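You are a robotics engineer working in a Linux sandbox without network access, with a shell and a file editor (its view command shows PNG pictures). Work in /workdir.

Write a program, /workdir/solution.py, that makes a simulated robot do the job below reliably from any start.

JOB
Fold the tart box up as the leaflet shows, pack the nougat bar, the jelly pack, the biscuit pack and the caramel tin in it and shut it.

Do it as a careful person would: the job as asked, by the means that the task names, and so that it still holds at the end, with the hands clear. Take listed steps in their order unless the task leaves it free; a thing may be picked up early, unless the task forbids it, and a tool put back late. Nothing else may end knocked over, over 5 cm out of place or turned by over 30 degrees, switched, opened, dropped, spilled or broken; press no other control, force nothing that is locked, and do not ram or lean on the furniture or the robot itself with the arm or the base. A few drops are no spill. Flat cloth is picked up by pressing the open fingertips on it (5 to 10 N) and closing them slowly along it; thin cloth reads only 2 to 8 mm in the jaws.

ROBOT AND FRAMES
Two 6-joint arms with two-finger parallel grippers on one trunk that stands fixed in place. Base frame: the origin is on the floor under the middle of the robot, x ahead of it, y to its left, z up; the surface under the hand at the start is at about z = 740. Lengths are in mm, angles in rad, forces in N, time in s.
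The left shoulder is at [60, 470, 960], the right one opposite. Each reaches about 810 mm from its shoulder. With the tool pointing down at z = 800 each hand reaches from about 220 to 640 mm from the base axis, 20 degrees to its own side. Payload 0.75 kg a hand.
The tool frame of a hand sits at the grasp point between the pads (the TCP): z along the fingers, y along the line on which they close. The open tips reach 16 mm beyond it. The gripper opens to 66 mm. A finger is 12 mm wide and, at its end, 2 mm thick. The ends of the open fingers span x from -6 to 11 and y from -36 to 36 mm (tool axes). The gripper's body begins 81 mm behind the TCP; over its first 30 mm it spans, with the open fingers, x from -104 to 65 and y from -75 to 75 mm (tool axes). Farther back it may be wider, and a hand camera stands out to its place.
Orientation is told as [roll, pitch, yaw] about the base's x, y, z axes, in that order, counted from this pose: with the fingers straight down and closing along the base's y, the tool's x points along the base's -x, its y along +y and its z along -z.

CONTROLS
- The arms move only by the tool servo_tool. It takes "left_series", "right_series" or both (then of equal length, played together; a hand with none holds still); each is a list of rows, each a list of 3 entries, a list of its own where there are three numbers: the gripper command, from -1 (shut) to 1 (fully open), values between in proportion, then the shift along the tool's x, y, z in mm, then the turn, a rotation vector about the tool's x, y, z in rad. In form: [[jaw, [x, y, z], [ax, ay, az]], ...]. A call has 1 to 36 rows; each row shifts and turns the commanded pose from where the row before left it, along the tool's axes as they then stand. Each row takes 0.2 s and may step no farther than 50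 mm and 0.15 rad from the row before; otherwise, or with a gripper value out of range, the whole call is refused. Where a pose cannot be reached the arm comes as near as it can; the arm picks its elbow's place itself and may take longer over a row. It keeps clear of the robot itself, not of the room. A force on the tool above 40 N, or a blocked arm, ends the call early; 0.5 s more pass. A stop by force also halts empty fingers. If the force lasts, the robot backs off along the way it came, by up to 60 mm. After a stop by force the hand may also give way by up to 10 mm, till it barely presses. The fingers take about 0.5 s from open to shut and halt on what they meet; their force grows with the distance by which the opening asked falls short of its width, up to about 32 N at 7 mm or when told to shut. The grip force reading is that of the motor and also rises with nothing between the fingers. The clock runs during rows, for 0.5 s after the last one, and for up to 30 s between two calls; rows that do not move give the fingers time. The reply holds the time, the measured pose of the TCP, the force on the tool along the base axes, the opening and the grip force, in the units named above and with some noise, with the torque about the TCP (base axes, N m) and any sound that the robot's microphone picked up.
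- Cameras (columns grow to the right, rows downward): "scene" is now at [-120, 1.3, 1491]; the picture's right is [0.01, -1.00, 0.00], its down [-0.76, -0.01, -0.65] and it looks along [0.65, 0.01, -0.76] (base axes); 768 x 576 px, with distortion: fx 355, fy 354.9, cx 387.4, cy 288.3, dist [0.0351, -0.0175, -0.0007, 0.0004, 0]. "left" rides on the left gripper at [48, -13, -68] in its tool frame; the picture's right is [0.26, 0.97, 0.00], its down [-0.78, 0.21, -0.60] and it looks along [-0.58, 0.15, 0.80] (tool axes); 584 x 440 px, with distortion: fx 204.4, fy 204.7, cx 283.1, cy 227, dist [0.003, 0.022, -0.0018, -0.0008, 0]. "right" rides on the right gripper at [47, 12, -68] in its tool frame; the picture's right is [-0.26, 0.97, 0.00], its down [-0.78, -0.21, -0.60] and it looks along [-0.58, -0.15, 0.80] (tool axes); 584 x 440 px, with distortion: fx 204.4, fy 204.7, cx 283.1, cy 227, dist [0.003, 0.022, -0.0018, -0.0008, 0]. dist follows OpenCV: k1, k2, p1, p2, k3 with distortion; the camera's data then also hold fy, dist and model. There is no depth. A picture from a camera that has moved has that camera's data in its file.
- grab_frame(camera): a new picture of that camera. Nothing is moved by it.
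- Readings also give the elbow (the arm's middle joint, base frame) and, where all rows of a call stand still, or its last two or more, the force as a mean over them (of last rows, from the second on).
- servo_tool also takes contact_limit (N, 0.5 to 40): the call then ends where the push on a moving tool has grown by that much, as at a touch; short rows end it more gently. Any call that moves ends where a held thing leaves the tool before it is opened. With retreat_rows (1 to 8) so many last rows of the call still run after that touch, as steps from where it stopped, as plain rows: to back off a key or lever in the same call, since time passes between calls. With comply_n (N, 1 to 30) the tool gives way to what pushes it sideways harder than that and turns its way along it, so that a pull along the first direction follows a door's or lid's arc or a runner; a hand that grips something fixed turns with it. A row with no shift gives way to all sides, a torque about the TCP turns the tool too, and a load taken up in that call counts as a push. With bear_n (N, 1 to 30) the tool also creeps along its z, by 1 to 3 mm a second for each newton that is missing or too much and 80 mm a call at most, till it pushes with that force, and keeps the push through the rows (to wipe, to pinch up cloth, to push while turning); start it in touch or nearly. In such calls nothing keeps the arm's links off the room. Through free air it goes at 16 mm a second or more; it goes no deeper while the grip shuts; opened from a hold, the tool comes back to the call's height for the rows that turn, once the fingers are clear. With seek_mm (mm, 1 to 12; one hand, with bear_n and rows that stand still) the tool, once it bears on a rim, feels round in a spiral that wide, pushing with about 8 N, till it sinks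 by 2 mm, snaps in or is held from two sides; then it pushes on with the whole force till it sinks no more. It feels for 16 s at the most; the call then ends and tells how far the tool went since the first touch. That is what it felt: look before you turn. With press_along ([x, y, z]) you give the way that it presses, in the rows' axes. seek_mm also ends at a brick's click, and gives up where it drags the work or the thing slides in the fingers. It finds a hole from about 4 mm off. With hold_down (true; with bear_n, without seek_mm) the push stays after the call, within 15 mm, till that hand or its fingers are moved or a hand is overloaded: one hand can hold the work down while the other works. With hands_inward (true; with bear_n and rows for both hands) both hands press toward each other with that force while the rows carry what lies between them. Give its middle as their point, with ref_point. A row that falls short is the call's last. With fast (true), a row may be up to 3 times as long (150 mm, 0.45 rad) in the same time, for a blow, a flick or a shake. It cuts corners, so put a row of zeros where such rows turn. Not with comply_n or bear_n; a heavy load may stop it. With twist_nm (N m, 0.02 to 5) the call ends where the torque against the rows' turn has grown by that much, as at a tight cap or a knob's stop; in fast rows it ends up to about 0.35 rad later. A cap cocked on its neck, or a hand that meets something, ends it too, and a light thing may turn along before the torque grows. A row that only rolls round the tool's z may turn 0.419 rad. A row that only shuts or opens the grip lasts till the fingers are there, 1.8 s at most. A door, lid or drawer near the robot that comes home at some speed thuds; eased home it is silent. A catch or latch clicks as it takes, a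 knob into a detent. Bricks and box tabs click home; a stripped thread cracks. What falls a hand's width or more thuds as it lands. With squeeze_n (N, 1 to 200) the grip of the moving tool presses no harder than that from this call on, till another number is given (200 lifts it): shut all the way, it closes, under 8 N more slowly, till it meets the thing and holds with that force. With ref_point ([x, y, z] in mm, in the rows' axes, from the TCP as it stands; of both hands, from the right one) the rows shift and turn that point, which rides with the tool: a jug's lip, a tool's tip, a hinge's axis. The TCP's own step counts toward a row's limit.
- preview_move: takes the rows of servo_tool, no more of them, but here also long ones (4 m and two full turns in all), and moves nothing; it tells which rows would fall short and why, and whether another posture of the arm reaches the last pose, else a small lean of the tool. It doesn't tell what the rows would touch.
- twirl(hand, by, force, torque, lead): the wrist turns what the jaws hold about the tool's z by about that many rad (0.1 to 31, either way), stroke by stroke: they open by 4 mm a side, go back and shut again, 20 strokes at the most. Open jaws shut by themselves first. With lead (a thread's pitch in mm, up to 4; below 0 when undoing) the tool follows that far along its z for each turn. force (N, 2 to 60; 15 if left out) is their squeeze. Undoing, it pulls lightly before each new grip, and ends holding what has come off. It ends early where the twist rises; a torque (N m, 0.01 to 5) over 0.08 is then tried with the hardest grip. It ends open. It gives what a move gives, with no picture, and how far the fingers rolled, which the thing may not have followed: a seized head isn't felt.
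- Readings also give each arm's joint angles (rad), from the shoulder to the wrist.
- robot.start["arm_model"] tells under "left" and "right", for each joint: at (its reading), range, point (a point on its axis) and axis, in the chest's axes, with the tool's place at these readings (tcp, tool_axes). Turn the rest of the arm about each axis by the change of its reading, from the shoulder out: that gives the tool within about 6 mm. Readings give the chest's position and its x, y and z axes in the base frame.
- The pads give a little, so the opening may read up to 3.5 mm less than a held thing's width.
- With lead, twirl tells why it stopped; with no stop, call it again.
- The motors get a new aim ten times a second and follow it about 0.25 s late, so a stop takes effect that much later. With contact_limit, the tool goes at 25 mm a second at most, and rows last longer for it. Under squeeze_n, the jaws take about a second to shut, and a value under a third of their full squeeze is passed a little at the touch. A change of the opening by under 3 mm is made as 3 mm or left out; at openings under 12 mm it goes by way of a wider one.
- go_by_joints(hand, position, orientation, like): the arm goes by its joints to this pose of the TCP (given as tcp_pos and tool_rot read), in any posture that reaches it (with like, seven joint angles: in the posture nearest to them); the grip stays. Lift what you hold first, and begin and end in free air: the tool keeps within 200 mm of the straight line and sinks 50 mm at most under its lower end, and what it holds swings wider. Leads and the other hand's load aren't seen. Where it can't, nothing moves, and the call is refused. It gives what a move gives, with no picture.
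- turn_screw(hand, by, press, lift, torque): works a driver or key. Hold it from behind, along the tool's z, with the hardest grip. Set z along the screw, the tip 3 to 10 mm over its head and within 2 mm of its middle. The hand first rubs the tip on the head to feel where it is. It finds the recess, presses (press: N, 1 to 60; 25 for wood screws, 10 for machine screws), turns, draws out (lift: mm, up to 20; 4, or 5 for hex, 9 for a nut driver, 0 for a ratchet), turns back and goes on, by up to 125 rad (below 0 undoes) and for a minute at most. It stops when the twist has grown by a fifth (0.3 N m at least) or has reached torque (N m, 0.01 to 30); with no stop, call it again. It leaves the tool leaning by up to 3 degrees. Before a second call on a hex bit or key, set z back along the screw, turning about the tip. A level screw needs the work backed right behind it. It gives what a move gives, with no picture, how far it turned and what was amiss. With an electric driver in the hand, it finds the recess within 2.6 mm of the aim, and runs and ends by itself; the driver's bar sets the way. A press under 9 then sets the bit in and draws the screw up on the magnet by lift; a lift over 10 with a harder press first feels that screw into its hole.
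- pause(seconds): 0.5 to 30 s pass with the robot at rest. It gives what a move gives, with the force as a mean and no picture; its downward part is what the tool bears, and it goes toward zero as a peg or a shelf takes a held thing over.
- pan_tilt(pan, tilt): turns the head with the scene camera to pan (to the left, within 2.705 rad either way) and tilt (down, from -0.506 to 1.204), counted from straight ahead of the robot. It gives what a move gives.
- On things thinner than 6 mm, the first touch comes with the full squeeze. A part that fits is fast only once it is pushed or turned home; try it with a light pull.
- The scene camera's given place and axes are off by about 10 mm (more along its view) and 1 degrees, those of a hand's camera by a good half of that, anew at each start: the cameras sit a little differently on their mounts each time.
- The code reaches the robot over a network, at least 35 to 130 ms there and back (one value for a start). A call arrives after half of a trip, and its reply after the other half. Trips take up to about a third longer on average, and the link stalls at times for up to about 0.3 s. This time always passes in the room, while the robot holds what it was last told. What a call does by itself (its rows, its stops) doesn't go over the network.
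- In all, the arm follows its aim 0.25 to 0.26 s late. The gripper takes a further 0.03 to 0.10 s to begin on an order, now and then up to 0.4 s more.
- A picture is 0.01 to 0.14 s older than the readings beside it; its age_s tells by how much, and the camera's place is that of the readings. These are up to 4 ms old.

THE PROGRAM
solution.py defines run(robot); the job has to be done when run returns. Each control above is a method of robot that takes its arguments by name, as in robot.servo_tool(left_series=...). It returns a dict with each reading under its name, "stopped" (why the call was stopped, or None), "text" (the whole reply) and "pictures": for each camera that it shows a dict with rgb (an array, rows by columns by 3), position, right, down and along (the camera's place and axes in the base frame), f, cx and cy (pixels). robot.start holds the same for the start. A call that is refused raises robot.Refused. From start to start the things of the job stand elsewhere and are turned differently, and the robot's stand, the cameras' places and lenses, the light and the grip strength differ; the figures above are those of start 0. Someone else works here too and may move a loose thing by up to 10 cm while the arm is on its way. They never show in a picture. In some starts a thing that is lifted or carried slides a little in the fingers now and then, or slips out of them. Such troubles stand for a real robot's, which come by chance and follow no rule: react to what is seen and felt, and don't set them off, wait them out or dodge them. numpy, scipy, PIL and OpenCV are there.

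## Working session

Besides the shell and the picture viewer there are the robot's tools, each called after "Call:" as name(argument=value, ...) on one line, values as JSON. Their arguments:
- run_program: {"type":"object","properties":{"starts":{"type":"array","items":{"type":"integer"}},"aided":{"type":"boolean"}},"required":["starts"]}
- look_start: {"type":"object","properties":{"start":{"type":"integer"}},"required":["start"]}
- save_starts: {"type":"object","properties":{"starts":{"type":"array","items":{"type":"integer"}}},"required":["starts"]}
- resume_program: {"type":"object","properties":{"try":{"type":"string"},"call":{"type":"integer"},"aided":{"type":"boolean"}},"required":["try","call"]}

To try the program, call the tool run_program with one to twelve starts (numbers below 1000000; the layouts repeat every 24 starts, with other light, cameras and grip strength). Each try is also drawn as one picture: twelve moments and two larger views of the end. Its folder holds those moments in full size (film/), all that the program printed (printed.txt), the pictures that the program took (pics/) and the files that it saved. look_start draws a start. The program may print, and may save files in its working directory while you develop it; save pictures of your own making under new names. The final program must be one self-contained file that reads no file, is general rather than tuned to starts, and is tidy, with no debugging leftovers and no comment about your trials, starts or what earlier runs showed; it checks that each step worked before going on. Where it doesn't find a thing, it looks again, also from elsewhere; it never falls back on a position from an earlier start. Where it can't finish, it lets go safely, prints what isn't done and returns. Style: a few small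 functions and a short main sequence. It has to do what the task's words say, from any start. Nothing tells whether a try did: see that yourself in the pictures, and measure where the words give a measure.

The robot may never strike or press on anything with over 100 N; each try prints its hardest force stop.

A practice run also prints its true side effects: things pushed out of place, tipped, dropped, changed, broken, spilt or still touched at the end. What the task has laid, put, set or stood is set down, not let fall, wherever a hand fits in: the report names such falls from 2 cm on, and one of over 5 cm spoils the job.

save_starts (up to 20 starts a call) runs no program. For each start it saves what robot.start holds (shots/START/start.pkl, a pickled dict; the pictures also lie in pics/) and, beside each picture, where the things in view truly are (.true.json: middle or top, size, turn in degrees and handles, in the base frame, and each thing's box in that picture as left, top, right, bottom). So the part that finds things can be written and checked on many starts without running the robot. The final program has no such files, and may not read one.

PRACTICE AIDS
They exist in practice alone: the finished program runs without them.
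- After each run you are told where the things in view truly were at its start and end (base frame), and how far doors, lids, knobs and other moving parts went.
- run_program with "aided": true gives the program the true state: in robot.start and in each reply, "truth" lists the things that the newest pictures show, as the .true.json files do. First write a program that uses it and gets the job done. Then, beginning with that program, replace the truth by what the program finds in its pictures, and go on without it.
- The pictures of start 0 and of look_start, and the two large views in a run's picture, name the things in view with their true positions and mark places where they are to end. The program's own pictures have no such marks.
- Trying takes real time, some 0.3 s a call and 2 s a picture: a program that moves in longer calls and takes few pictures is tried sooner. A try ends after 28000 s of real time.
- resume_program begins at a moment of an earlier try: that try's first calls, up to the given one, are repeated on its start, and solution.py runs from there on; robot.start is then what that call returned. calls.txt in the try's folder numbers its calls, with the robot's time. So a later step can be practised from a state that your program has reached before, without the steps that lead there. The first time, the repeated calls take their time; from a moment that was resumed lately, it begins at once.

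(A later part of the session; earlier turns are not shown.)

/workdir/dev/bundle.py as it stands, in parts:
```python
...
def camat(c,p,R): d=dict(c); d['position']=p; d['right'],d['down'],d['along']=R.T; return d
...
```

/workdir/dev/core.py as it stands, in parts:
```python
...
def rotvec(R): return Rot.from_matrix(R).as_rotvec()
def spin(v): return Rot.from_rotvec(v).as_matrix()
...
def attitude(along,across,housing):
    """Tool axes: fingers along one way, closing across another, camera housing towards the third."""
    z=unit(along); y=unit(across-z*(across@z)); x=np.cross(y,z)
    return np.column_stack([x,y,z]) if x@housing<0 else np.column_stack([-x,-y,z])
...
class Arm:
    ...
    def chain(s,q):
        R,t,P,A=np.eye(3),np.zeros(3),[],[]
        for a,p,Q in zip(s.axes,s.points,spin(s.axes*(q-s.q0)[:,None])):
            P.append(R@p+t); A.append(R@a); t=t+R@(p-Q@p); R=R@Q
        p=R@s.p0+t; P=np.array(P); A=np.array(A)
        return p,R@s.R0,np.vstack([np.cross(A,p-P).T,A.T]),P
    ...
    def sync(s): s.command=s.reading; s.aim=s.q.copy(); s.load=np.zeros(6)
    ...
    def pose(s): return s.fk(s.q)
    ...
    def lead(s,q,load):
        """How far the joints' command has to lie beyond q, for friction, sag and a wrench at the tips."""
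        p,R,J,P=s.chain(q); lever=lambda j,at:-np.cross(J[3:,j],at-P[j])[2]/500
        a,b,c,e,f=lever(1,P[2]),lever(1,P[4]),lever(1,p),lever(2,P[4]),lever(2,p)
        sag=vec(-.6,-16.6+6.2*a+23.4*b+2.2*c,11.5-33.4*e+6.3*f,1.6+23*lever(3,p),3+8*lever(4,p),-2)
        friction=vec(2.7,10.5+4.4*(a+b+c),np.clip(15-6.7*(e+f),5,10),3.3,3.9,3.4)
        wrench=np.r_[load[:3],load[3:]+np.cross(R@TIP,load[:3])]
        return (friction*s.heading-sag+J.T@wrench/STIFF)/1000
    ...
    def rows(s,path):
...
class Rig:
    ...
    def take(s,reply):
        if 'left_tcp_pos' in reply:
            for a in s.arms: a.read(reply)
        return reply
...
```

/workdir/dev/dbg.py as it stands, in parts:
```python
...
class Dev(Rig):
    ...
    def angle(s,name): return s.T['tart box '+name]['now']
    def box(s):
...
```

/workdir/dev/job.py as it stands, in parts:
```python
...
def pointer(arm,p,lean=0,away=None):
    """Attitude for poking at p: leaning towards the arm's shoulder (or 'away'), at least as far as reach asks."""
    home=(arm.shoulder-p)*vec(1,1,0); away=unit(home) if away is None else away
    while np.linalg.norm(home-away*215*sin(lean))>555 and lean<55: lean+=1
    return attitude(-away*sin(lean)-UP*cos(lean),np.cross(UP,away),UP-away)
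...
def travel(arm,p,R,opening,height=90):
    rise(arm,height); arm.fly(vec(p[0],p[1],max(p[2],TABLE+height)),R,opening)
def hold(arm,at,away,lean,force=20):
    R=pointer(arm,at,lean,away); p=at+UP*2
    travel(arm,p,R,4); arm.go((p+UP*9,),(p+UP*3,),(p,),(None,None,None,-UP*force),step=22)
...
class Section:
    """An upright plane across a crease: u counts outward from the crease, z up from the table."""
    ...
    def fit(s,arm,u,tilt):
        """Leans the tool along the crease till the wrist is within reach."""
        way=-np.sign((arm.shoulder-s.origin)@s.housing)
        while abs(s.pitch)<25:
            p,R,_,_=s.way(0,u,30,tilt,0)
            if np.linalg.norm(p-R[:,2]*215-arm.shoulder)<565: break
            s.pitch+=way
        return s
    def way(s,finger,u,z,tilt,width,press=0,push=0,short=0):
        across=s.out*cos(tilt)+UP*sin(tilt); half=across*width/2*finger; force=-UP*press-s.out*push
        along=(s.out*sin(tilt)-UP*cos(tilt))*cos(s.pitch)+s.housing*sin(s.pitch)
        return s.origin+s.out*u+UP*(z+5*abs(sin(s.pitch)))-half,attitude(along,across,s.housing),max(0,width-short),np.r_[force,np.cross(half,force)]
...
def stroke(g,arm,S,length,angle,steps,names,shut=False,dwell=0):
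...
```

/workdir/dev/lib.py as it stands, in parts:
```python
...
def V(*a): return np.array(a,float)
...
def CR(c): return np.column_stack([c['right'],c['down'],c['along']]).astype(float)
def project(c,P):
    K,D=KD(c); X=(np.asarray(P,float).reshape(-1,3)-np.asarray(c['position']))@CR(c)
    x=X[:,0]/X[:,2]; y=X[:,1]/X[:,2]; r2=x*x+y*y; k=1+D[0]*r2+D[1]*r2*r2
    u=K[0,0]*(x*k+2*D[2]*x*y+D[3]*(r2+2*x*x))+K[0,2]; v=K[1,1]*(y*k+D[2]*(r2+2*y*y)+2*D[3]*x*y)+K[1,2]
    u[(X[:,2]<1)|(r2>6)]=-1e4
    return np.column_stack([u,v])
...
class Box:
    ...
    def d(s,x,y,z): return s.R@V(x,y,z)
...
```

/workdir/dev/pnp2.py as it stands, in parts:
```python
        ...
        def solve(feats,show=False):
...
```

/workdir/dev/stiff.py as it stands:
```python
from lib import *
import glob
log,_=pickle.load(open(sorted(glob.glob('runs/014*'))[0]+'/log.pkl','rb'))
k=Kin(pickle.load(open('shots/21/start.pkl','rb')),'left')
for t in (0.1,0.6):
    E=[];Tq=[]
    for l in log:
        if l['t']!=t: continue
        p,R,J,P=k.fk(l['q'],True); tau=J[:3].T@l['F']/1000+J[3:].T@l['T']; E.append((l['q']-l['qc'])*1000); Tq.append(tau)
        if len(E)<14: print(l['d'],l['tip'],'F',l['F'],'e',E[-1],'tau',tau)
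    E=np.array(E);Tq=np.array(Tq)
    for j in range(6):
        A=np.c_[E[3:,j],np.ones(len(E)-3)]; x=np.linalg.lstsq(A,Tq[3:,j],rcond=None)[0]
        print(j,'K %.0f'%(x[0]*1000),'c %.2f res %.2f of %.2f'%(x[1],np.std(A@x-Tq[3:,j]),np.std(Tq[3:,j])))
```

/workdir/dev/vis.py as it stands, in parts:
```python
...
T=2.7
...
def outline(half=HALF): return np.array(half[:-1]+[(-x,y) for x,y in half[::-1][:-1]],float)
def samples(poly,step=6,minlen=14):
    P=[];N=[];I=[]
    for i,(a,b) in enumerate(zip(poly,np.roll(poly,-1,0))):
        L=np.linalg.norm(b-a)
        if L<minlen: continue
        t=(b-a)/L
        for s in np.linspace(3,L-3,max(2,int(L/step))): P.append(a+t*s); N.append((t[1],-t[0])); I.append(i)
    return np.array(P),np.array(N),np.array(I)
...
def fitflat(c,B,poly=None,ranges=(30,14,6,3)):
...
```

```bash
cd /workdir; cat > dev/t2.py <<'E'
import core,pickle
from vis import *
import bundle
L=pickle.load(open('/workdir/runs/043_start21/log.pkl','rb'))
D=pickle.load(open('/workdir/runs/024_start21/dragged.pkl','rb'))
a=core.Arm(None,'left',D['start']); a.__dict__.update(D['left'])
x,(mp,mR)=pickle.load(open('/workdir/dev/calib.pkl','rb'))[21,'left']
mp=mp+x[6:9]; mR=Rot.from_rotvec(x[9:12]).as_matrix()@mR
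poly=outline()
print('offset',x[:6]*1000)
ims=[]
for l in L:
    p,R=l['pose']; p=p-R@core.TIP; c=bundle.camat(l['pic'],p+R@mp,R@mR); B=Box(*l['box'])
    r=fitflat(c,B,ranges=(14,8,4,3))
    if r is None: print(l['tag'],None); continue
    cc=r['c']; R2=CR(cc)@mR.T; p2=cc['position']-R2@mp; inner=core.TIP+V(0,1,0)*l['w']/2*np.sign(-R[:,1]@l['E'][:,0])
    J=a.chain(l['q']+a.offset)[2]; d=np.r_[p2-p,core.rotvec(R2@R.T)]; W=l['W']*V(1,1,1,1000,1000,1000)
    print(f"{l['tag']:4} n{r['n']} res{np.median(abs(r['res'])):.2f} enc",(p+R@inner-B.c)@l['E'],'true',(p2+R2@inner-B.c)@l['E'],'rot',np.degrees(d[3:])@l['E'],'dq',np.round(np.linalg.solve(J,d)*1000),'tau',np.round(-J.T@W/1000,1))
    im=l['pic']['rgb'][...,::-1].copy(); P,_,_=samples(poly,3); u=project(cc,B.c+np.c_[P,P[:,0]*0+2.5]@B.R.T)
    for q in u:
        if abs(q).max()<1000: cv2.circle(im,tuple(int(v) for v in q),1,(0,0,255),-1)
    ims.append(cv2.rotate(im,cv2.ROTATE_180))
cv2.imwrite('/workdir/view/a.png',np.vstack([np.hstack([ims[i] for i in k]) for k in ((0,5,8),(10,15,18))]))
E
rm -f view/a.png; cd dev; python3 t2.py
```

```text
offset [ -2.1  -0.5  -3.1   5.3   8.6 -20. ]
air  n105 res0.12 enc [ 76.2 -53.   30.5] true [ 76.3 -56.7  30.4] rot [-0.1  0.3 -0. ] dq [ -5. -11.  22.   2. -15. -10.] tau [0.1 1.7 1.2 0.  0.2 0.1]
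air  n108 res0.12 enc [ 76.  -53.3   9.8] true [ 75.6 -55.6  10.1] rot [0.  0.  0.2] dq [-3. -7. 13. -0. -6. -1.] tau [-0.1  2.2  1.9 -0.2  0.6 -0. ]
N0   n105 res0.10 enc [ 75.3 -53.6   5.8] true [ 75.2 -56.1   6. ] rot [ 0.  -0.   0.1] dq [-3. -6. 12.  1. -5. -3.] tau [ 0.1  2.2  0.7 -0.2 -0.4 -0.1]
N10  n105 res0.13 enc [ 75.6 -53.6   5.5] true [ 75.1 -56.7   5.9] rot [0.1 0.1 0.1] dq [-3. -9. 17.  1. -7. -4.] tau [ 1.  11.5  7.6 -0.7  1.5 -0.1]
N20  n103 res0.10 enc [ 75.7 -53.7   5.4] true [ 75.3 -56.3   5.8] rot [0.  0.  0.1] dq [-3. -7. 13.  1. -5. -4.] tau [ 0.1 14.2  7.9 -1.2  1.1 -0.3]
N28  n103 res0.14 enc [ 75.6 -53.7   5.4] true [ 75.4 -56.4   5.5] rot [0.  0.1 0. ] dq [-3. -7. 14.  1. -7. -5.] tau [-0.9 15.1  7.8 -1.4  0.7 -0.3]
t12  n107 res0.11 enc [ 74.7 -54.1   5.6] true [ 74.6 -57.7   5.7] rot [-0.1  0.2 -0. ] dq [ -5.  -9.  19.   3. -12.  -9.] tau [-0.2 11.7 10.2 -0.9  3.6 -0.2]
t18  n92 res0.10 enc [ 74.5 -54.4   5.5] true [ 76.3 -51.6   3.8] rot [-0.2  0.  -0.2] dq [  0.  11. -16.   7.   2.  -8.] tau [-0.1 10.9  9.9 -0.5  3.6 -0.2]
t24  n95 res0.10 enc [ 74.3 -54.6   5.4] true [ 76.4 -50.7   3.7] rot [-0.3  0.  -0.3] dq [  1.  14. -19.  13.   2. -15.] tau [-0.1 11.6 10.2 -0.   3.7 -0.2]
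N0   n94 res0.11 enc [ 74.9 -53.7   6.3] true [ 75.5 -54.    5.7] rot [-0.2 -0.  -0.1] dq [ -3.   1.   0.   9.  -4. -11.] tau [ 0.2  0.6 -2.4  0.  -1.6  0. ]
air  n141 res0.16 enc [ 78.2 -53.7  29.7] true [ 78.1 -53.7  29.9] rot [-0.  -0.1 -0.1] dq [-1.  0. -2.  0.  2. -2.] tau [0.  1.5 1.5 0.  0.3 0. ]
air  n138 res0.18 enc [ 78.1 -54.    8.6] true [ 78.  -53.6   8.7] rot [ 0.1 -0.1 -0. ] dq [-0.  1. -2.  2.  1. -2.] tau [0.  1.5 1.5 0.  0.3 0.1]
N0   n124 res0.21 enc [ 77.4 -53.    5.1] true [ 77.3 -51.9   4.9] rot [0.1 0.  0. ] dq [ 1.  2. -3.  0.  0.  2.] tau [-0.3 -1.1 -3.5  0.1 -2.   0. ]
N10  n129 res0.19 enc [ 77.2 -52.7   3.7] true [ 77.4 -52.1   3.8] rot [ 0.   0.1 -0.1] dq [ 1.  0. -1. -1. -0.  1.] tau [-0.2  8.3  5.8 -0.   1.1  0. ]
N20  n125 res0.22 enc [ 77.  -52.9   3.7] true [ 77.4 -51.7   3.6] rot [ 0.1  0.1 -0. ] dq [ 2.  1. -2. -0. -1.  2.] tau [-0.5 12.8  9.6 -0.1  2.3  0. ]
N28  n125 res0.24 enc [ 77.  -53.1   3.6] true [ 77.4 -51.8   3.7] rot [ 0.   0.1 -0. ] dq [ 3.  1. -3. -1.  0.  3.] tau [-0.7 17.5 13.6 -0.1  3.3  0.1]
t12  n91 res0.18 enc [ 77.  -53.3   4. ] true [ 79.1 -44.8  -1.5] rot [ 0.7 -0.4  0.4] dq [  9.  23. -23.  18.  -6.   3.] tau [-0.5 10.5  4.  -0.  -0.9  0.1]
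t18  n86 res0.19 enc [ 77.1 -53.1   4.1] true [ 80.2 -42.7  -3. ] rot [ 0.7 -0.6  0.5] dq [ 11.  29. -28.  22.  -6.   4.] tau [-0.6 10.3  3.7 -0.4 -1.2  0.1]
t24  n82 res0.15 enc [ 76.9 -53.2   4.1] true [ 81.  -41.9  -3.9] rot [ 0.9 -0.8  0.6] dq [ 12.  31. -29.  28.  -7.   6.] tau [-1.2 10.2  3.  -0.9 -2.   0. ]
N0   n83 res0.12 enc [ 76.7 -53.    5. ] true [ 80.9 -41.8  -3.3] rot [ 0.9 -0.7  0.6] dq [ 12.  32. -28.  28.  -8.   5.] tau [-1.1 -0.7 -3.1  0.  -2.   0. ]
```

View /workdir/view/a.png

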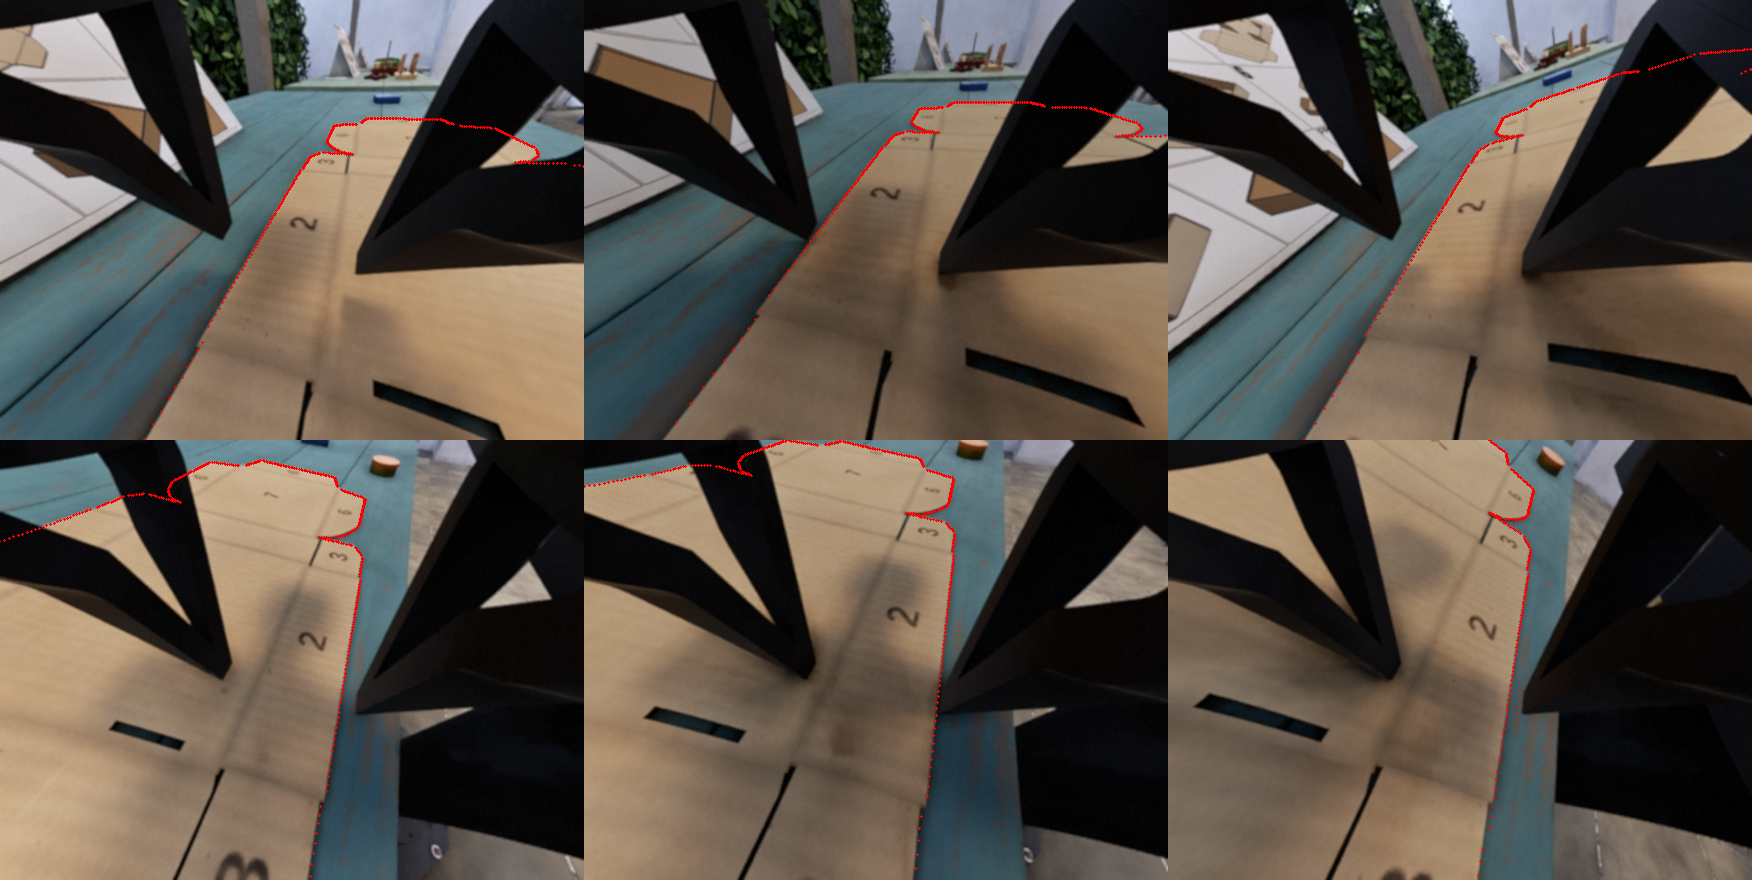

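```bash
cd /workdir; cat > solution.py <<'E'
import sys; sys.path.insert(0,'/workdir/dev')
from job import *
def run(robot):
    g=Dev(robot,resume=('024','dragged')); F,H=g.left,g.right; B=g.box()
    hold(H,B.at(0,175,3),B.way(0,1,0),35,25)
    for push in (-14,-9,-4,2):
        B=g.box(); steps=((1,10,push-3,32),(9,15,push,34),(20,15,push,34),(36,9,push-3,22))
        if g.angle('left side')<8: stroke(g,F,Section(B.at(-86.5,-55,0),B.way(-1,0,0),B.way(0,1,0)).fit(F,22,-3),51.5,0,steps,['left side'])
E
```

```text
(no output)
```

Call:
resume_program(try="024_start21", call=6, aided=true)

```text
start 21: the program ran to its end; ended at 73 s after 26 calls; force stops 0; side effects: tart box lid is still touched; picture: runs/044_start21/film.png
truly, at the start (base frame, mm): tart box middle [459.0, 6.0, 741.0], turned -170.0 degrees; nougat bar middle [436.0, 375.0, 749.0], turned -77.0 degrees; tart box inside top [459.0, 4.0, 743.0], turned -170.0 degrees; jelly pack middle [598.0, 345.0, 749.0], turned -168.0 degrees; biscuit pack middle [491.0, -494.0, 749.0], turned -168.0 degrees; caramel tin middle [323.0, -387.0, 749.0], turned 152.0 degrees; tart box right back ear middle [368.0, -128.0, 741.0], turned to 0.0 degrees (shut 90.0, open 0.0); tart box right front ear middle [328.0, 102.0, 741.0], turned to -0.0 degrees (shut 90.0, open 0.0); tart box right side middle [348.0, -13.0, 741.0], turned to 0.0 degrees (shut 90.0, open 0.0); tart box wall top middle [434.0, 150.0, 741.0], turned to -0.0 degrees (shut 90.0, open 0.0); tart box inner wall middle [429.0, 178.0, 741.0], turned to 0.0 degrees (shut 90.0, open 0.0); tart box front wall middle [439.0, 121.0, 741.0], turned to -0.0 degrees (shut 90.0, open 0.0); tart box right lid wing middle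 [398.0, -241.0, 741.0], turned to 0.0 degrees (shut 90.0, open 0.0); tart box back wall middle [479.0, -110.0, 741.0], turned to -0.0 degrees (shut 90.0, open 0.0); tart box lid middle [498.0, -220.0, 741.0], turned to 0.0 degrees (shut 90.0, open 0.0); tart box left front ear middle [549.0, 141.0, 741.0], turned to -0.0 degrees (shut 90.0, open 0.0)
truly, at the end (base frame, mm): tart box middle [433.0, 68.0, 742.0], turned -175.0 degrees; nougat bar middle [436.0, 375.0, 749.0], turned -77.0 degrees; tart box inside top [433.0, 67.0, 743.0], turned -175.0 degrees; jelly pack middle [598.0, 345.0, 749.0], turned -168.0 degrees; biscuit pack middle [491.0, -494.0, 749.0], turned -168.0 degrees; caramel tin middle [323.0, -387.0, 749.0], turned 152.0 degrees; tart box lid middle [453.0, -160.0, 741.0], turned to 0.0 degrees (shut 90.0, open 0.0); tart box left side middle [545.0, 78.0, 742.0], turned to 0.0 degrees (shut 90.0, open 0.0); tart box back wall middle [443.0, -48.0, 741.0], turned to -0.0 degrees (shut 90.0, open 0.0); tart box left front ear middle [534.0, 195.0, 742.0], turned to 0.0 degrees (shut 90.0, open 0.0); tart box right lid wing middle [352.0, -172.0, 742.0], turned to 0.1 degrees (shut 90.0, open 0.0); tart box left lid wing middle [555.0, -154.0, 742.0], turned to 0.1 degrees (shut 90.0, open 0.0); tart box right back ear middle [332.0, -58.0, 742.0], turned to 0.0 degrees (shut 90.0, open 0.0); tart box left back ear middle [555.0, -38.0, 742.0], turned to 0.0 degrees (shut 90.0, open 0.0); tart box front wall middle [423.0, 185.0, 742.0], turned to 0.0 degrees (shut 90.0, open 0.0); tart box wall top middle [420.0, 214.0, 742.0], turned to 0.1 degrees (shut 90.0, open 0.0)
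truly, parts that move: tart box right back ear turns from 90 (shut) to 0 (open) degrees: 0 at the start, 0 to 0 on the way, 0 at the end; tart box right front ear turns from 90 (shut) to 0 (open) degrees: -0 at the start, -0 to -0 on the way, 0 at the end; tart box right side turns from 90 (shut) to 0 (open) degrees: 0 at the start, 0 to 0 on the way, 0 at the end; tart box wall top turns from 90 (shut) to 0 (open) degrees: -0 at the start, -0 to 0.1 on the way, 0.1 at the end; tart box inner wall turns from 90 (shut) to 0 (open) degrees: 0 at the start, 0 to 0 on the way, 0 at the end; tart box front wall turns from 90 (shut) to 0 (open) degrees: -0 at the start, -0 to -0 on the way, 0 at the end; tart box right lid wing turns from 90 (shut) to 0 (open) degrees: 0 at the start, 0 to 0.1 on the way, 0.1 at the end; tart box back wall turns from 90 (shut) to 0 (open) degrees: -0 at the start, -0 to -0 on the way, -0 at the end
  !! 6 ['taken']
[16] p16.0 0 w62 g9 d11
   1:1 w55 g5 d2 b0 e[ 5.7 -5.7  1.2] q[ -3  -9  11 -32 -17  12] F[-0. 11. 18.]
   9:-0 w46 g4 d-4 b0 e[ 1.2 -6.8 -0.2] q[ -5  -8  16 -20  -4   8] F[-1.  9. 21.]
   20:-0 w38 g2 d-5 b1 e[-2.4 -6.6 -1.5] q[-6 -8 17  0  6 -2] F[-5.  5. 23.]
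   36:-0 w27 g0 d-19 b1 e[ 11.  -16.3  -2.4] q[-33   3   0  17   3 -15] F[6. 9. 2.] -> -0
[21] p17.0 0 w61 g7 d10
   1:5 w60 g10 d10 b-0 e[-0.   1.   1.2] q[  6  -9  12 -12 -16  14] F[ 5. 15. 17.]
   9:1 w51 g0 d7 b-1 e[-1.7 -1.1 -0.1] q[  3  -5  10 -10  -3  11] F[ 7. 13. 18.] -> 1
[26] p17.0 0 w61 g9 d11
   1:6 w61 g8 d11 b-1 e[-0.1  0.1  1.1] q[  6 -11  17 -17 -19  12] F[10. 14. 18.]
   9:0 w52 g0 d8 b-1 e[-0.9 -2.6  0.1] q[  2 -10  18 -15 -12   7] F[13. 13. 19.] -> 0
[32] p16.0 0 w60 g6 d9
   1:5 w59 g9 d10 b-1 e[-1.2 -0.7  1. ] q[  4 -14  24 -11 -20   6] F[18. 15. 15.]
   9:12 w56 g16 d12 b-4 e[-2.7 -3.2  0.5] q[ -1 -13  24  -2  -9   1] F[18. 13. 18.]
   20:0 w44 g0 d11 b-5 e[-5.2 -3.9 -1.8] q[-1 -8 18  7  7 -5] F[17. 13. 17.] -> 0
```

```bash
cd /workdir; PYTHONPATH=dev:$PYTHONPATH python3 dev/stiff.py 2>&1 | cut -c1-200 | tail -42; cat runs/014*/solution.py | head -30
```

```text
[ 0.  0. -0.] [340.  258.3 741.3] F [-1.3  1.5 20. ] e [  4.1 -23.9 -10.   11.6  18.3  -8.6] tau [-0.1 -6.1 -2.1 -0.1  0.5 -0.1]
[ 0.   0.  -1.5] [340.2 258.3 741.3] F [-6.   3.8 21.4] e [  3.4 -28.5  -9.2  12.8  21.1  -9.3] tau [ 0.2 -5.7 -0.2  0.   1.4 -0. ]
[ 0.  0. -3.] [340.2 258.6 741.3] F [-7.7  3.9 27.4] e [  2.5 -33.6  -8.2  14.   25.  -11.3] tau [ 0.6 -7.3 -0.3  0.1  1.8 -0. ]
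[ 0.   0.  -4.5] [340.4 258.6 741.2] F [-8.4  4.2 31.6] e [  2.4 -38.1  -7.4  13.7  27.7 -11.3] tau [ 0.7 -8.5 -0.7  0.1  1.9 -0.1]
[ 0.  0. -6.] [340.4 258.6 741.2] F [-11.    6.2  37. ] e [  2.3 -42.7  -7.2  13.8  32.  -11.4] tau [ 0.6 -9.7 -0.   0.1  2.6  0. ]
[ 0.   0.  -7.5] [339.1 256.8 741.6] F [-1.3 -2.6  4.9] e [  7.4 -49.2  -5.7  18.6  35.4 -10.3] tau [ 1.  -1.8 -1.1  0.3 -0.1  0. ]
0 K 69 c 0.46 res 0.03 of 0.16
1 K -645 c -34.61 res 1.86 of 3.48
2 K -386 c -3.21 res 0.29 of 0.42
3 K 39 c -0.42 res 0.02 of 0.09
4 K -249 c 9.34 res 0.85 of 1.16
5 K 64 c 0.70 res 0.03 of 0.04
[ 0.  0. -0.] [525.9 263.3 760.8] F [-8.2  2.4  3.1] e [   8.7  -61.7    0.5  235.8   50.7 -219.5] tau [ 0.6 -0.2  2.3 -0.   0.8 -0. ]
[ 0.   0.  -1.5] [526.2 263.1 761.1] F [-6.7  1.7  3.9] e [   8.8  -65.8    0.5  234.7   53.9 -218.4] tau [ 0.6 -0.9  1.4 -0.1  0.5 -0.1]
[ 0.  0. -3.] [526.3 262.9 760.1] F [-7.2  2.2  3.7] e [   9.   -67.1   -0.7  235.3   57.8 -218.6] tau [ 0.5 -0.6  1.8 -0.   0.6 -0. ]
[ 0.   0.  -4.5] [526.1 262.9 758.6] F [-4.6  2.   4.2] e [   9.3  -67.5   -1.3  235.9   61.2 -222. ] tau [ 0.1 -1.   1.   0.   0.5  0. ]
[ 0.  0. -6.] [525.4 263.1 756.2] F [-6.1  2.6  4.5] e [   9.3  -66.6   -1.   235.    64.2 -219.3] tau [ 0.1 -0.8  1.7  0.1  0.8  0.1]
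[ 0.   0.  -7.5] [526.  262.5 755.6] F [-4.2  2.   5.1] e [  10.4  -67.8   -1.4  230.6   62.4 -214.4] tau [-0.  -1.4  0.7  0.   0.4  0. ]
[  1.4  -2.3 -10.8] [526.  260.7 751.7] F [-6.   1.9  4.8] e [   9.8  -68.8    3.1  189.5   62.2 -174.8] tau [ 0.4 -0.9  1.5  0.   0.8  0. ]
[-4.8  3.1 -5.5] [521.4 263.2 747.9] F [ 6.4 -2.4 -2.8] e [  16.3  -39.9  -18.   190.3   62.4 -172.6] tau [-0.2  0.2 -1.8  0.  -0.6  0. ]
[ 1.1  2.3 -7.7] [524.  263.5 749.6] F [-5.9  1.7  1.2] e [  17.6  -56.6    2.4  196.8   53.5 -179.9] tau [0.4 0.4 2.  0.1 0.7 0.1]
[  4.4   3.2 -11. ] [529.1 263.9 751.4] F [-8.1  2.5  3.1] e [  18.2  -66.8    3.6  181.1   53.8 -162.5] tau [ 0.5 -0.   2.4  0.   0.9  0. ]
[ 3.6 -4.7 -6.6] [529.1 260.1 752.4] F [-6.7  2.7  0.6] e [  5.2 -58.3   1.2 -12.5  52.2  26.7] tau [ 0.2  0.8  2.5 -0.   0.9 -0. ]
[-3.2  3.6 -7.8] [523.  263.9 747.5] F [ 6.2 -3.1 -1.2] e [ 16.4 -45.2 -14.5  75.5  61.3 -59.4] tau [ 0.1 -0.5 -2.3  0.  -0.7  0. ]
[ -2.   -0.8 -10.8] [523.2 263.  747.8] F [-1.4  0.4  1.1] e [  15.9  -58.7   -0.7  135.9   60.6 -117.3] tau [ 0.1 -0.1  0.5  0.   0.3  0. ]
0 K 8 c 0.17 res 0.33 of 0.35
1 K 24 c 1.06 res 0.60 of 0.65
2 K 11 c -0.13 res 1.58 of 1.59
3 K 0 c 0.02 res 0.03 of 0.04
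4 K 5 c 0.01 res 0.54 of 0.57
5 K -0 c 0.02 res 0.03 of 0.04
import sys; sys.path.insert(0,'/workdir/dev')
from mot import *
from vis import truebox
def run(robot):
    g=Rig2(robot); B=g.B=truebox(robot.start['truth']); L,Rr=g.left,g.right
    X=pickle.load(open('/workdir/dev/calib.pkl','rb'))
    L.off=X[21,'left'][0][:6]; Rr.off=X[21,'right'][0][:6]
    log=[]; a=L; rng=np.random.default_rng(0)
    for P,t in ((V(340,260,740),0.1),(V(520,270,740),0.6)):
        R=lean('left',P,t)
        a.go((P+Z*80,R,-1),(P+Z*14,R)); a.go((P+Z*4,R),(P-Z*2,R),step=3)
        for i in range(30):
            d=V(0,0,-1.5*i) if i<6 else V(0,0,-8)+rng.uniform(-1,1,3)*V(5,5,3)
            Q=R if i<12 else Rot.from_rotvec(rng.uniform(-.03,.03,3)).as_matrix()@R
            p,Rc=a.cmd
            if i==0: p0,R0_=a.cmd
            pn=p0+d; Rn=Q@R.T@R0_
            r=g.take(robot.servo_tool(left_series=[[-1,(Rc.T@(pn-p)).tolist(),Rot.from_matrix(Rc.T@Rn).as_rotvec().tolist()]]+[[-1,[0,0,0],[0,0,0]]]*2)); a.cmd=(pn,Rn)
            qc,_=a.k.ik(pn,Rn,a.q)
            log.append(dict(t=t,q=a.q,qc=qc,F=a.F,T=V(*r['left_ft_torque']),d=d,tip=a.pose[0]))
            if r['stopped']: print(r['stopped']); break
        a.go((P+Z*80,R))
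    pickle.dump((log,robot.start['arm_model']),open('log.pkl','wb'))
```

```bash
cd /workdir; cat > solution.py <<'E'
import sys; sys.path.insert(0,'/workdir/dev')
from job import *
def run(robot):
    g=Dev(robot,resume=('024','dragged')); F,H=g.left,g.right; B=g.box(); L=[]; rng=np.random.default_rng(1)
    def raw(qc,tag):
        P,Q,_,_=F.chain(qc); p,R=F.command; r=rotvec(R.T@Q); rows=[]
        for _ in range(3): rows.append([-1,(R.T@(P-p)/3).tolist(),(r/3).tolist()]); R=R@spin(r/3)
        rep=g.take(robot.servo_tool(left_series=rows+[[-1,[0,0,0],[0,0,0]]]*2)); F.command=P,Q
        if rep['stopped']: F.sync(); return
        L.append(dict(tag=tag,qc=qc,q=F.q.copy(),qr=np.array(rep['left_joint angles'])[MOVING],W=np.r_[rep['left_wrist_force'],rep['left_ft_torque']],tip=F.pose[0]))
    at=vec(500,290,740); R=pointer(F,at,8); travel(F,at,R,0); F.go((at+UP*40,)); q0=F.aim.copy()
    for i in range(20): raw(q0+rng.uniform(-1,1,6)*vec(10,35,25,15,15,15)/1000,'air')
    F.go((at+UP*9,),(at+UP*3,),(at,)); q0=F.aim.copy(); h=F.heading; F.heading=h*0
    for i in range(50):
        N=i*2 if i<20 else rng.uniform(10,36)
        raw(q0+F.lead(q0,np.r_[0,0,-N,0,0,0])+(i>=20)*rng.uniform(-1,1,6)*vec(4,15,20,10,20,10)/1000,f'N{N:.0f}')
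    pickle.dump(L,open('log.pkl','wb'))
E
```

```text
(no output)
```

Call:
resume_program(try="024_start21", call=6, aided=true)

```text
start 21: the program ran to its end; ended at 139 s after 73 calls; force stops 0; side effects: none; picture: runs/045_start21/film.png
truly, at the start (base frame, mm): tart box middle [459.0, 6.0, 741.0], turned -170.0 degrees; nougat bar middle [436.0, 375.0, 749.0], turned -77.0 degrees; tart box inside top [459.0, 4.0, 743.0], turned -170.0 degrees; jelly pack middle [598.0, 345.0, 749.0], turned -168.0 degrees; biscuit pack middle [491.0, -494.0, 749.0], turned -168.0 degrees; caramel tin middle [323.0, -387.0, 749.0], turned 152.0 degrees; tart box right back ear middle [368.0, -128.0, 741.0], turned to 0.0 degrees (shut 90.0, open 0.0); tart box right front ear middle [328.0, 102.0, 741.0], turned to -0.0 degrees (shut 90.0, open 0.0); tart box right side middle [348.0, -13.0, 741.0], turned to 0.0 degrees (shut 90.0, open 0.0); tart box wall top middle [434.0, 150.0, 741.0], turned to -0.0 degrees (shut 90.0, open 0.0); tart box inner wall middle [429.0, 178.0, 741.0], turned to 0.0 degrees (shut 90.0, open 0.0); tart box front wall middle [439.0, 121.0, 741.0], turned to -0.0 degrees (shut 90.0, open 0.0); tart box right lid wing middle [398.0, -241.0, 741.0], turned to 0.0 degrees (shut 90.0, open 0.0); tart box back wall middle [479.0, -110.0, 741.0], turned to -0.0 degrees (shut 90.0, open 0.0); tart box lid middle [498.0, -220.0, 741.0], turned to 0.0 degrees (shut 90.0, open 0.0); tart box left front ear middle [549.0, 141.0, 741.0], turned to -0.0 degrees (shut 90.0, open 0.0)
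truly, at the end (base frame, mm): tart box middle [438.0, 68.0, 742.0], turned -176.0 degrees; nougat bar middle [436.0, 375.0, 749.0], turned -77.0 degrees; tart box inside top [438.0, 67.0, 743.0], turned -176.0 degrees; biscuit pack middle [491.0, -494.0, 749.0], turned -168.0 degrees; caramel tin middle [323.0, -387.0, 749.0], turned 152.0 degrees; tart box inner wall middle [426.0, 243.0, 742.0], turned to 0.0 degrees (shut 90.0, open 0.0); tart box wall top middle [428.0, 214.0, 742.0], turned to 0.1 degrees (shut 90.0, open 0.0); tart box left front ear middle [542.0, 193.0, 742.0], turned to 0.0 degrees (shut 90.0, open 0.0); tart box front wall middle [430.0, 185.0, 742.0], turned to -0.0 degrees (shut 90.0, open 0.0); tart box right front ear middle [318.0, 178.0, 742.0], turned to 0.0 degrees (shut 90.0, open 0.0); tart box left side middle [550.0, 76.0, 742.0], turned to 0.0 degrees (shut 90.0, open 0.0); tart box right side middle [326.0, 61.0, 742.0], turned to 0.0 degrees (shut 90.0, open 0.0); tart box lid flap middle [461.0, -268.0, 741.0], turned to -0.0 degrees (shut 90.0, open 0.0); tart box right lid wing middle [352.0, -171.0, 742.0], turned to 0.0 degrees (shut 90.0, open 0.0); tart box left back ear middle [558.0, -41.0, 742.0], turned to 0.0 degrees (shut 90.0, open 0.0); tart box back wall middle [446.0, -49.0, 741.0], turned to 0.0 degrees (shut 90.0, open 0.0)
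truly, parts that move: tart box right back ear turns from 90 (shut) to 0 (open) degrees: 0 at the start, 0 to 0 on the way, 0 at the end; tart box right front ear turns from 90 (shut) to 0 (open) degrees: -0 at the start, -0 to -0 on the way, 0 at the end; tart box right side turns from 90 (shut) to 0 (open) degrees: 0 at the start, 0 to 0 on the way, 0 at the end; tart box wall top turns from 90 (shut) to 0 (open) degrees: -0 at the start, -0 to 0.1 on the way, 0.1 at the end; tart box inner wall turns from 90 (shut) to 0 (open) degrees: 0 at the start, 0 to 0 on the way, 0 at the end; tart box front wall turns from 90 (shut) to 0 (open) degrees: -0 at the start, -0 to -0 on the way, -0 at the end; tart box right lid wing turns from 90 (shut) to 0 (open) degrees: 0 at the start, 0 to 0 on the way, 0 at the end; tart box back wall turns from 90 (shut) to 0 (open) degrees: -0 at the start, -0 to -0 on the way, 0 at the end
  !! 6 ['taken']
```

```bash
cd /workdir/dev; cat > t3.py <<'E'
from job import *
L=pickle.load(open(glob.glob('/workdir/runs/045*')[0]+'/log.pkl','rb'))
D=pickle.load(open('/workdir/runs/024_start21/dragged.pkl','rb'))
a=Arm(None,'left',D['start']); a.__dict__.update(D['left']); a.heading=np.zeros(6)
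X=[];Y=[]
for i,l in enumerate(L):
    J=a.chain(l['q'])[2]; e=(l['qc']-l['q']-a.lead(l['q'],np.zeros(6)))*1000; tau=-J.T@(l['W']*vec(1,1,1,1000,1000,1000))/1000
    X.append(e); Y.append(tau)
    if i<8 or 20<=i<46: print(l['tag'],'e',np.round(e),'tau/K',np.round(tau/STIFF*1000),'W',l['W'],'tip',l['tip']-vec(500,290,740),'q',np.round((l['q']-L[20]['q'])*1000)[[1,2,4]])
X=np.array(X);Y=np.array(Y)
for name,m in (('air',slice(0,20)),('press',slice(22,None))):
  for j in range(6):
    A=np.c_[X[m],np.ones(len(X[m]))]; x=np.linalg.lstsq(A,Y[m,j],rcond=None)[0]; print(name,j,np.round(x[:6]*1000),'%.2f res %.2f of %.2f'%(x[6],np.std(A@x-Y[m,j]),np.std(Y[m,j])))
E
python3 t3.py
```

```text
air e [-1. 18. -4. -4. -2.  2.] tau/K [  0.  -4. -15.   3. -17.   1.] W [-9.   3.9  1.2  0.1 -0.  -0. ] tip [ 0.2 -3.8 32.9] q [-57. -23.  92.]
air e [  2. -19.  12. -14.   2.   4.] tau/K [ 1. -1. 11. -0. 17. -1.] W [ 8.3 -3.2 -4.  -0.1 -0.2  0. ] tip [-2.5 -1.5 31.9] q [-57. -19. 101.]
air e [ -6.   8.  -2. -10.  -8.   2.] tau/K [-2.  1. -2. -1. -5. -0.] W [-1.6  0.   1.4  0.1  0.2  0. ] tip [-1.3 -2.1 31.9] q [-58. -18.  92.]
air e [ -3. -18.   1. -15.   5.   9.] tau/K [ 1. -0. 13. -1. 17. -1.] W [ 9.8 -3.9 -3.7 -0.   0.1  0. ] tip [-5.3  2.  32.4] q [-69.   2.  89.]
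air e [  1.  15.  -9. -15.   5.   6.] tau/K [  2.  -4. -14.   1. -15.  -1.] W [-7.6  3.7  0.7  0.   0.   0. ] tip [-5.  -3.2 32.9] q [-70.   2.  80.]
air e [ -5. -19.  -3. -10.   3.   3.] tau/K [-4. -5.  2. -3.  7.  1.] W [ 3.6 -2.9 -4.6  0.  -0.  -0. ] tip [-6.1 -3.1 37.1] q [-79.   0.  96.]
air e [ -6.  10. -10. -11.   3.   2.] tau/K [ -1.  -4. -12.  -3. -11.  -1.] W [-7.2  2.4 -0.4 -0.1 -0.2  0. ] tip [-2.9  3.1 37.5] q [-79.  -2.  96.]
air e [-1. -9.  8. -8. -0. -1.] tau/K [ 0.  2. 11.  3. 12.  2.] W [ 7.1 -2.6 -1.4  0.1  0.1 -0.1] tip [-5.  -0.7 37.3] q [-79.  -0.  96.]
N0 e [ -2.   6.  -2. -12.  -0.   5.] tau/K [-1. -1. -3. -2. -4. -1.] W [-1.3  0.1  0.2  0.1  0.2  0. ] tip [-0.8 -2.7  2.3] q [0. 0. 0.]
N2 e [ -2.  10.  -0. -11.   6.   8.] tau/K [ 0.  0. -2. -0. -2. -0.] W [-2.1  0.9  0.7 -0.1 -0.2  0. ] tip [ 0.3 -3.   2.5] q [-0.  0. -5.]
N4 e [ -2.  13.   2. -10.   6.   7.] tau/K [ 4.  8.  9.  4.  5. -0.] W [ 3.8 -0.1  3.5  0.1  0.2  0. ] tip [ 0.3 -2.9  2.4] q [ 0.  0. -6.]
N6 e [-3. 17.  3. -8.  9.  5.] tau/K [ 2. 15. 14. -0.  8. -1.] W [ 4.5 -1.3  6.8  0.   0.3  0. ] tip [ 0.3 -2.8  2.3] q [-0.  1. -7.]
N8 e [-3. 21.  5. -8.  9.  5.] tau/K [ 0. 14. 14. -1.  8. -0.] W [ 4.2 -1.7  6.4  0.1  0.2  0. ] tip [ 0.2 -2.8  2.3] q [-0.  2. -7.]
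N10 e [ -2.  24.   7. -10.  10.   7.] tau/K [ 0. 12.  8.  1.  4. -0.] W [ 0.8 -0.2  6.1 -0.  -0.1  0. ] tip [ 0.2 -2.8  2.3] q [-0.  2. -7.]
N12 e [ -1.  28.   9. -15.  10.  12.] tau/K [ 1. 15.  8.  3.  3.  1.] W [-0.7  0.8  8.3 -0.  -0.3 -0. ] tip [ 0.3 -2.8  2.3] q [-0.  2. -7.]
N14 e [ -1.  31.  10. -15.  12.  12.] tau/K [ 2. 28. 25.  2. 13.  0.] W [ 6.4 -1.9 13.5  0.1  0.3 -0. ] tip [ 0.4 -2.8  2.2] q [-0.  2. -9.]
N16 e [ -1.  35.  12. -14.  13.  11.] tau/K [-0. 29. 26. -1. 15. -0.] W [ 6.5 -2.7 13.3  0.   0.1  0. ] tip [ 0.2 -2.8  2.2] q [-1.  3. -9.]
N18 e [ -1.  39.  14. -14.  14.  11.] tau/K [ 2. 30. 25.  2. 14. -0.] W [ 5.3 -1.4 14.1 -0.  -0.1  0. ] tip [ 0.2 -2.8  2.2] q [-1.  3. -9.]
N20 e [ -1.  43.  15. -13.  17.  10.] tau/K [ 3. 40. 36.  2. 20. -1.] W [ 9.7 -3.1 18.5  0.1  0.3  0. ] tip [ 0.4 -2.7  2.1] q [ -1.   4. -12.]
N22 e [ -1.  47.  16. -14.  20.  11.] tau/K [ 3. 44. 42.  3. 26.  0.] W [12.  -4.  19.5  0.1  0.3  0. ] tip [ 0.5 -2.8  2.2] q [ -2.   5. -14.]
N24 e [-2. 51. 17. -9. 21.  6.] tau/K [ 3. 40. 30.  2. 14. -0.] W [ 5.  -1.  20.3  0.   0.1  0. ] tip [ 0.3 -2.7  2.3] q [ -2.   6. -15.]
N26 e [ -1.  55.  19. -15.  22.  12.] tau/K [ 2. 48. 41.  0. 22. -1.] W [ 9.8 -3.3 22.8  0.1  0.3  0. ] tip [ 0.4 -2.7  2.1] q [ -2.   7. -16.]
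N28 e [ -1.  58.  21. -14.  23.  11.] tau/K [ 4. 47. 37.  3. 20. -0.] W [ 6.  -1.3 23.2 -0.1 -0.2  0. ] tip [ 0.3 -2.7  2.1] q [ -2.   7. -16.]
N30 e [ -1.  62.  22. -14.  25.  11.] tau/K [ 3. 57. 52.  3. 30.  0.] W [13.7 -4.5 26.1  0.1  0.3 -0. ] tip [ 0.5 -2.8  2.1] q [ -2.   7. -17.]
N32 e [ -1.  66.  23. -14.  27.  11.] tau/K [ 2. 62. 56.  3. 32.  2.] W [14.1 -4.9 28.8  0.2  0.4 -0.1] tip [ 0.5 -2.7  2. ] q [ -3.   9. -20.]
N34 e [-2. 70. 24. -9. 29.  6.] tau/K [ 5. 58. 47.  4. 26. -0.] W [ 9.2 -2.1 28.2 -0.  -0.1  0. ] tip [ 0.4 -2.6  2.1] q [ -3.  10. -21.]
N36 e [ -0.  74.  26. -17.  30.  14.] tau/K [ 3. 59. 48.  1. 27.  0.] W [ 9.6 -3.1 28.  -0.1 -0.1 -0. ] tip [ 0.4 -2.6  2.1] q [ -3.  10. -21.]
N38 e [ -1.  77.  28. -15.  30.  12.] tau/K [-0. 64. 50.  1. 27.  2.] W [ 8.1 -3.4 31.  -0.  -0.2 -0.1] tip [ 0.4 -2.6  2.1] q [ -3.  10. -21.]
N13 e [ -4.  21.   6. -11.  15.  -1.] tau/K [-1. 22. 23. -4. 16. -2.] W [ 7.3 -3.4  9.   0.   0.2  0.1] tip [ 0.4 -2.7  2.2] q [ -4.  10. -21.]
N13 e [ -2.  37.   4. -15.  23.   6.] tau/K [ 4. 33. 31.  2. 18. -1.] W [ 8.8 -2.5 15.2  0.1  0.3  0.1] tip [ 0.3 -2.7  2.1] q [ -4.  11. -23.]
N14 e [ -5.  20. -13. -11.  12.   1.] tau/K [ -2.   0. -10.  -2. -12.  -0.] W [-8.   2.8  3.3 -0.1 -0.2  0. ] tip [-1.  -2.2  2.2] q [ -4.   9. -12.]
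N33 e [ -5.  57.  29. -11.  18.   6.] tau/K [-3. 58. 53. -2. 31.  1.] W [13.2 -6.3 26.7  0.1  0.4 -0. ] tip [-0.7 -2.   1.9] q [ -7.  17. -26.]
N30 e [-5. 55.  9. -5. 36. -5.] tau/K [-1. 35. 29.  1. 18.  1.] W [ 5.1 -2.3 16.3 -0.1 -0.4 -0. ] tip [-2.5 -1.4  2.2] q [ -7.  15. -13.]
N12 e [ -0.  35. -14. -14.   6.   4.] tau/K [  3.  18. -11.   2. -25.  -0.] W [-15.    7.1  17.2  -0.   -0.    0. ] tip [-2.6 -1.6  1.8] q [-3.  9. -4.]
air 0 [ 69.   5.  -1. -29.   1. -20.] -0.14 res 0.18 of 0.26
air 1 [-123.   38.  139.  -12.    9.   47.] -0.92 res 0.37 of 0.99
air 2 [-236.  -41.  272.    6.   96.  108.] -0.98 res 0.76 of 2.11
air 3 [16.  2.  2.  7. -1.  3.] 0.11 res 0.06 of 0.08
air 4 [-103.  -38.  132.    8.   76.   47.] -0.31 res 0.32 of 1.21
air 5 [-2.  0.  1.  9.  0.  5.] 0.08 res 0.03 of 0.04
press 0 [128.   0.   2.  47.  -4.   9.] 1.05 res 0.22 of 0.36
press 1 [270. 181. 188.  -5. -53. -55.] 1.07 res 1.05 of 4.28
press 2 [298.  31. 300.  10.  72. -69.] 1.73 res 1.28 of 4.41
press 3 [24.  1. -3. 21.  2. 13.] 0.23 res 0.07 of 0.13
press 4 [ 99. -29. 130.   9.  69. -27.] 0.63 res 0.45 of 1.83
press 5 [-7.  1. -2.  7.  2.  9.] -0.04 res 0.03 of 0.05
```

```bash
cd /workdir; cat > solution.py <<'E'
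import sys; sys.path.insert(0,'/workdir/dev')
from job import *
def run(robot):
    g=Dev(robot,resume=('024','dragged')); F,H=g.left,g.right; L=[]; a=H
    def rec(tag,rep,q0,p0):
        qc,_=a.ik(*(lambda p,R:(p+R@TIP,R))(*a.chain(a.aim+a.lead(a.aim,a.load)+a.offset)[:2]),a.aim)
        L.append(dict(tag=tag,qc=a.aim+a.lead(a.aim,a.load),q=a.q.copy(),q0=q0,p0=p0,W=np.r_[rep['right_wrist_force'],rep['right_ft_torque']],tip=a.pose[0],load=a.load.copy()))
    for x,lean,az in ((400,0,180),(400,25,0),(420,35,180),(420,35,-90),(480,25,90),(500,5,180),(560,15,180),(580,40,180)):
        at=vec(x,-365,740); away=vec(cos(az),sin(az),0); R=attitude(-away*sin(lean)-UP*cos(lean),vec(0,1,0) if az%180==0 else vec(1,0,0),UP*3-away+vec(.1,0,0) if az%180==0 else UP-away)
        if az%180: R=attitude(-away*sin(lean)-UP*cos(lean),vec(0,1,0),vec(1,0,0))
        try:
            travel(a,at,R,0); a.go((at+UP*9,),(at+UP*3,),(at,))
            for N in (8,22):
                for d in (vec(1,0,0),vec(-1,0,0),vec(0,1,0),vec(0,-1,0)):
                    f=-UP*N+d*.4*N
                    a.go((at+d*3,None,None,f),step=8); q0,p0=a.q.copy(),a.pose[0]
                    rec(f'{x},{lean},{az},{N}',a.go((at+d*18,),(None,),step=5),q0,p0)
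            a.go((None,None,None,UP*0))
        except Failed as e: print(x,lean,az,e)
    pickle.dump(L,open('log.pkl','wb'))
E
```

```text
(no output)
```

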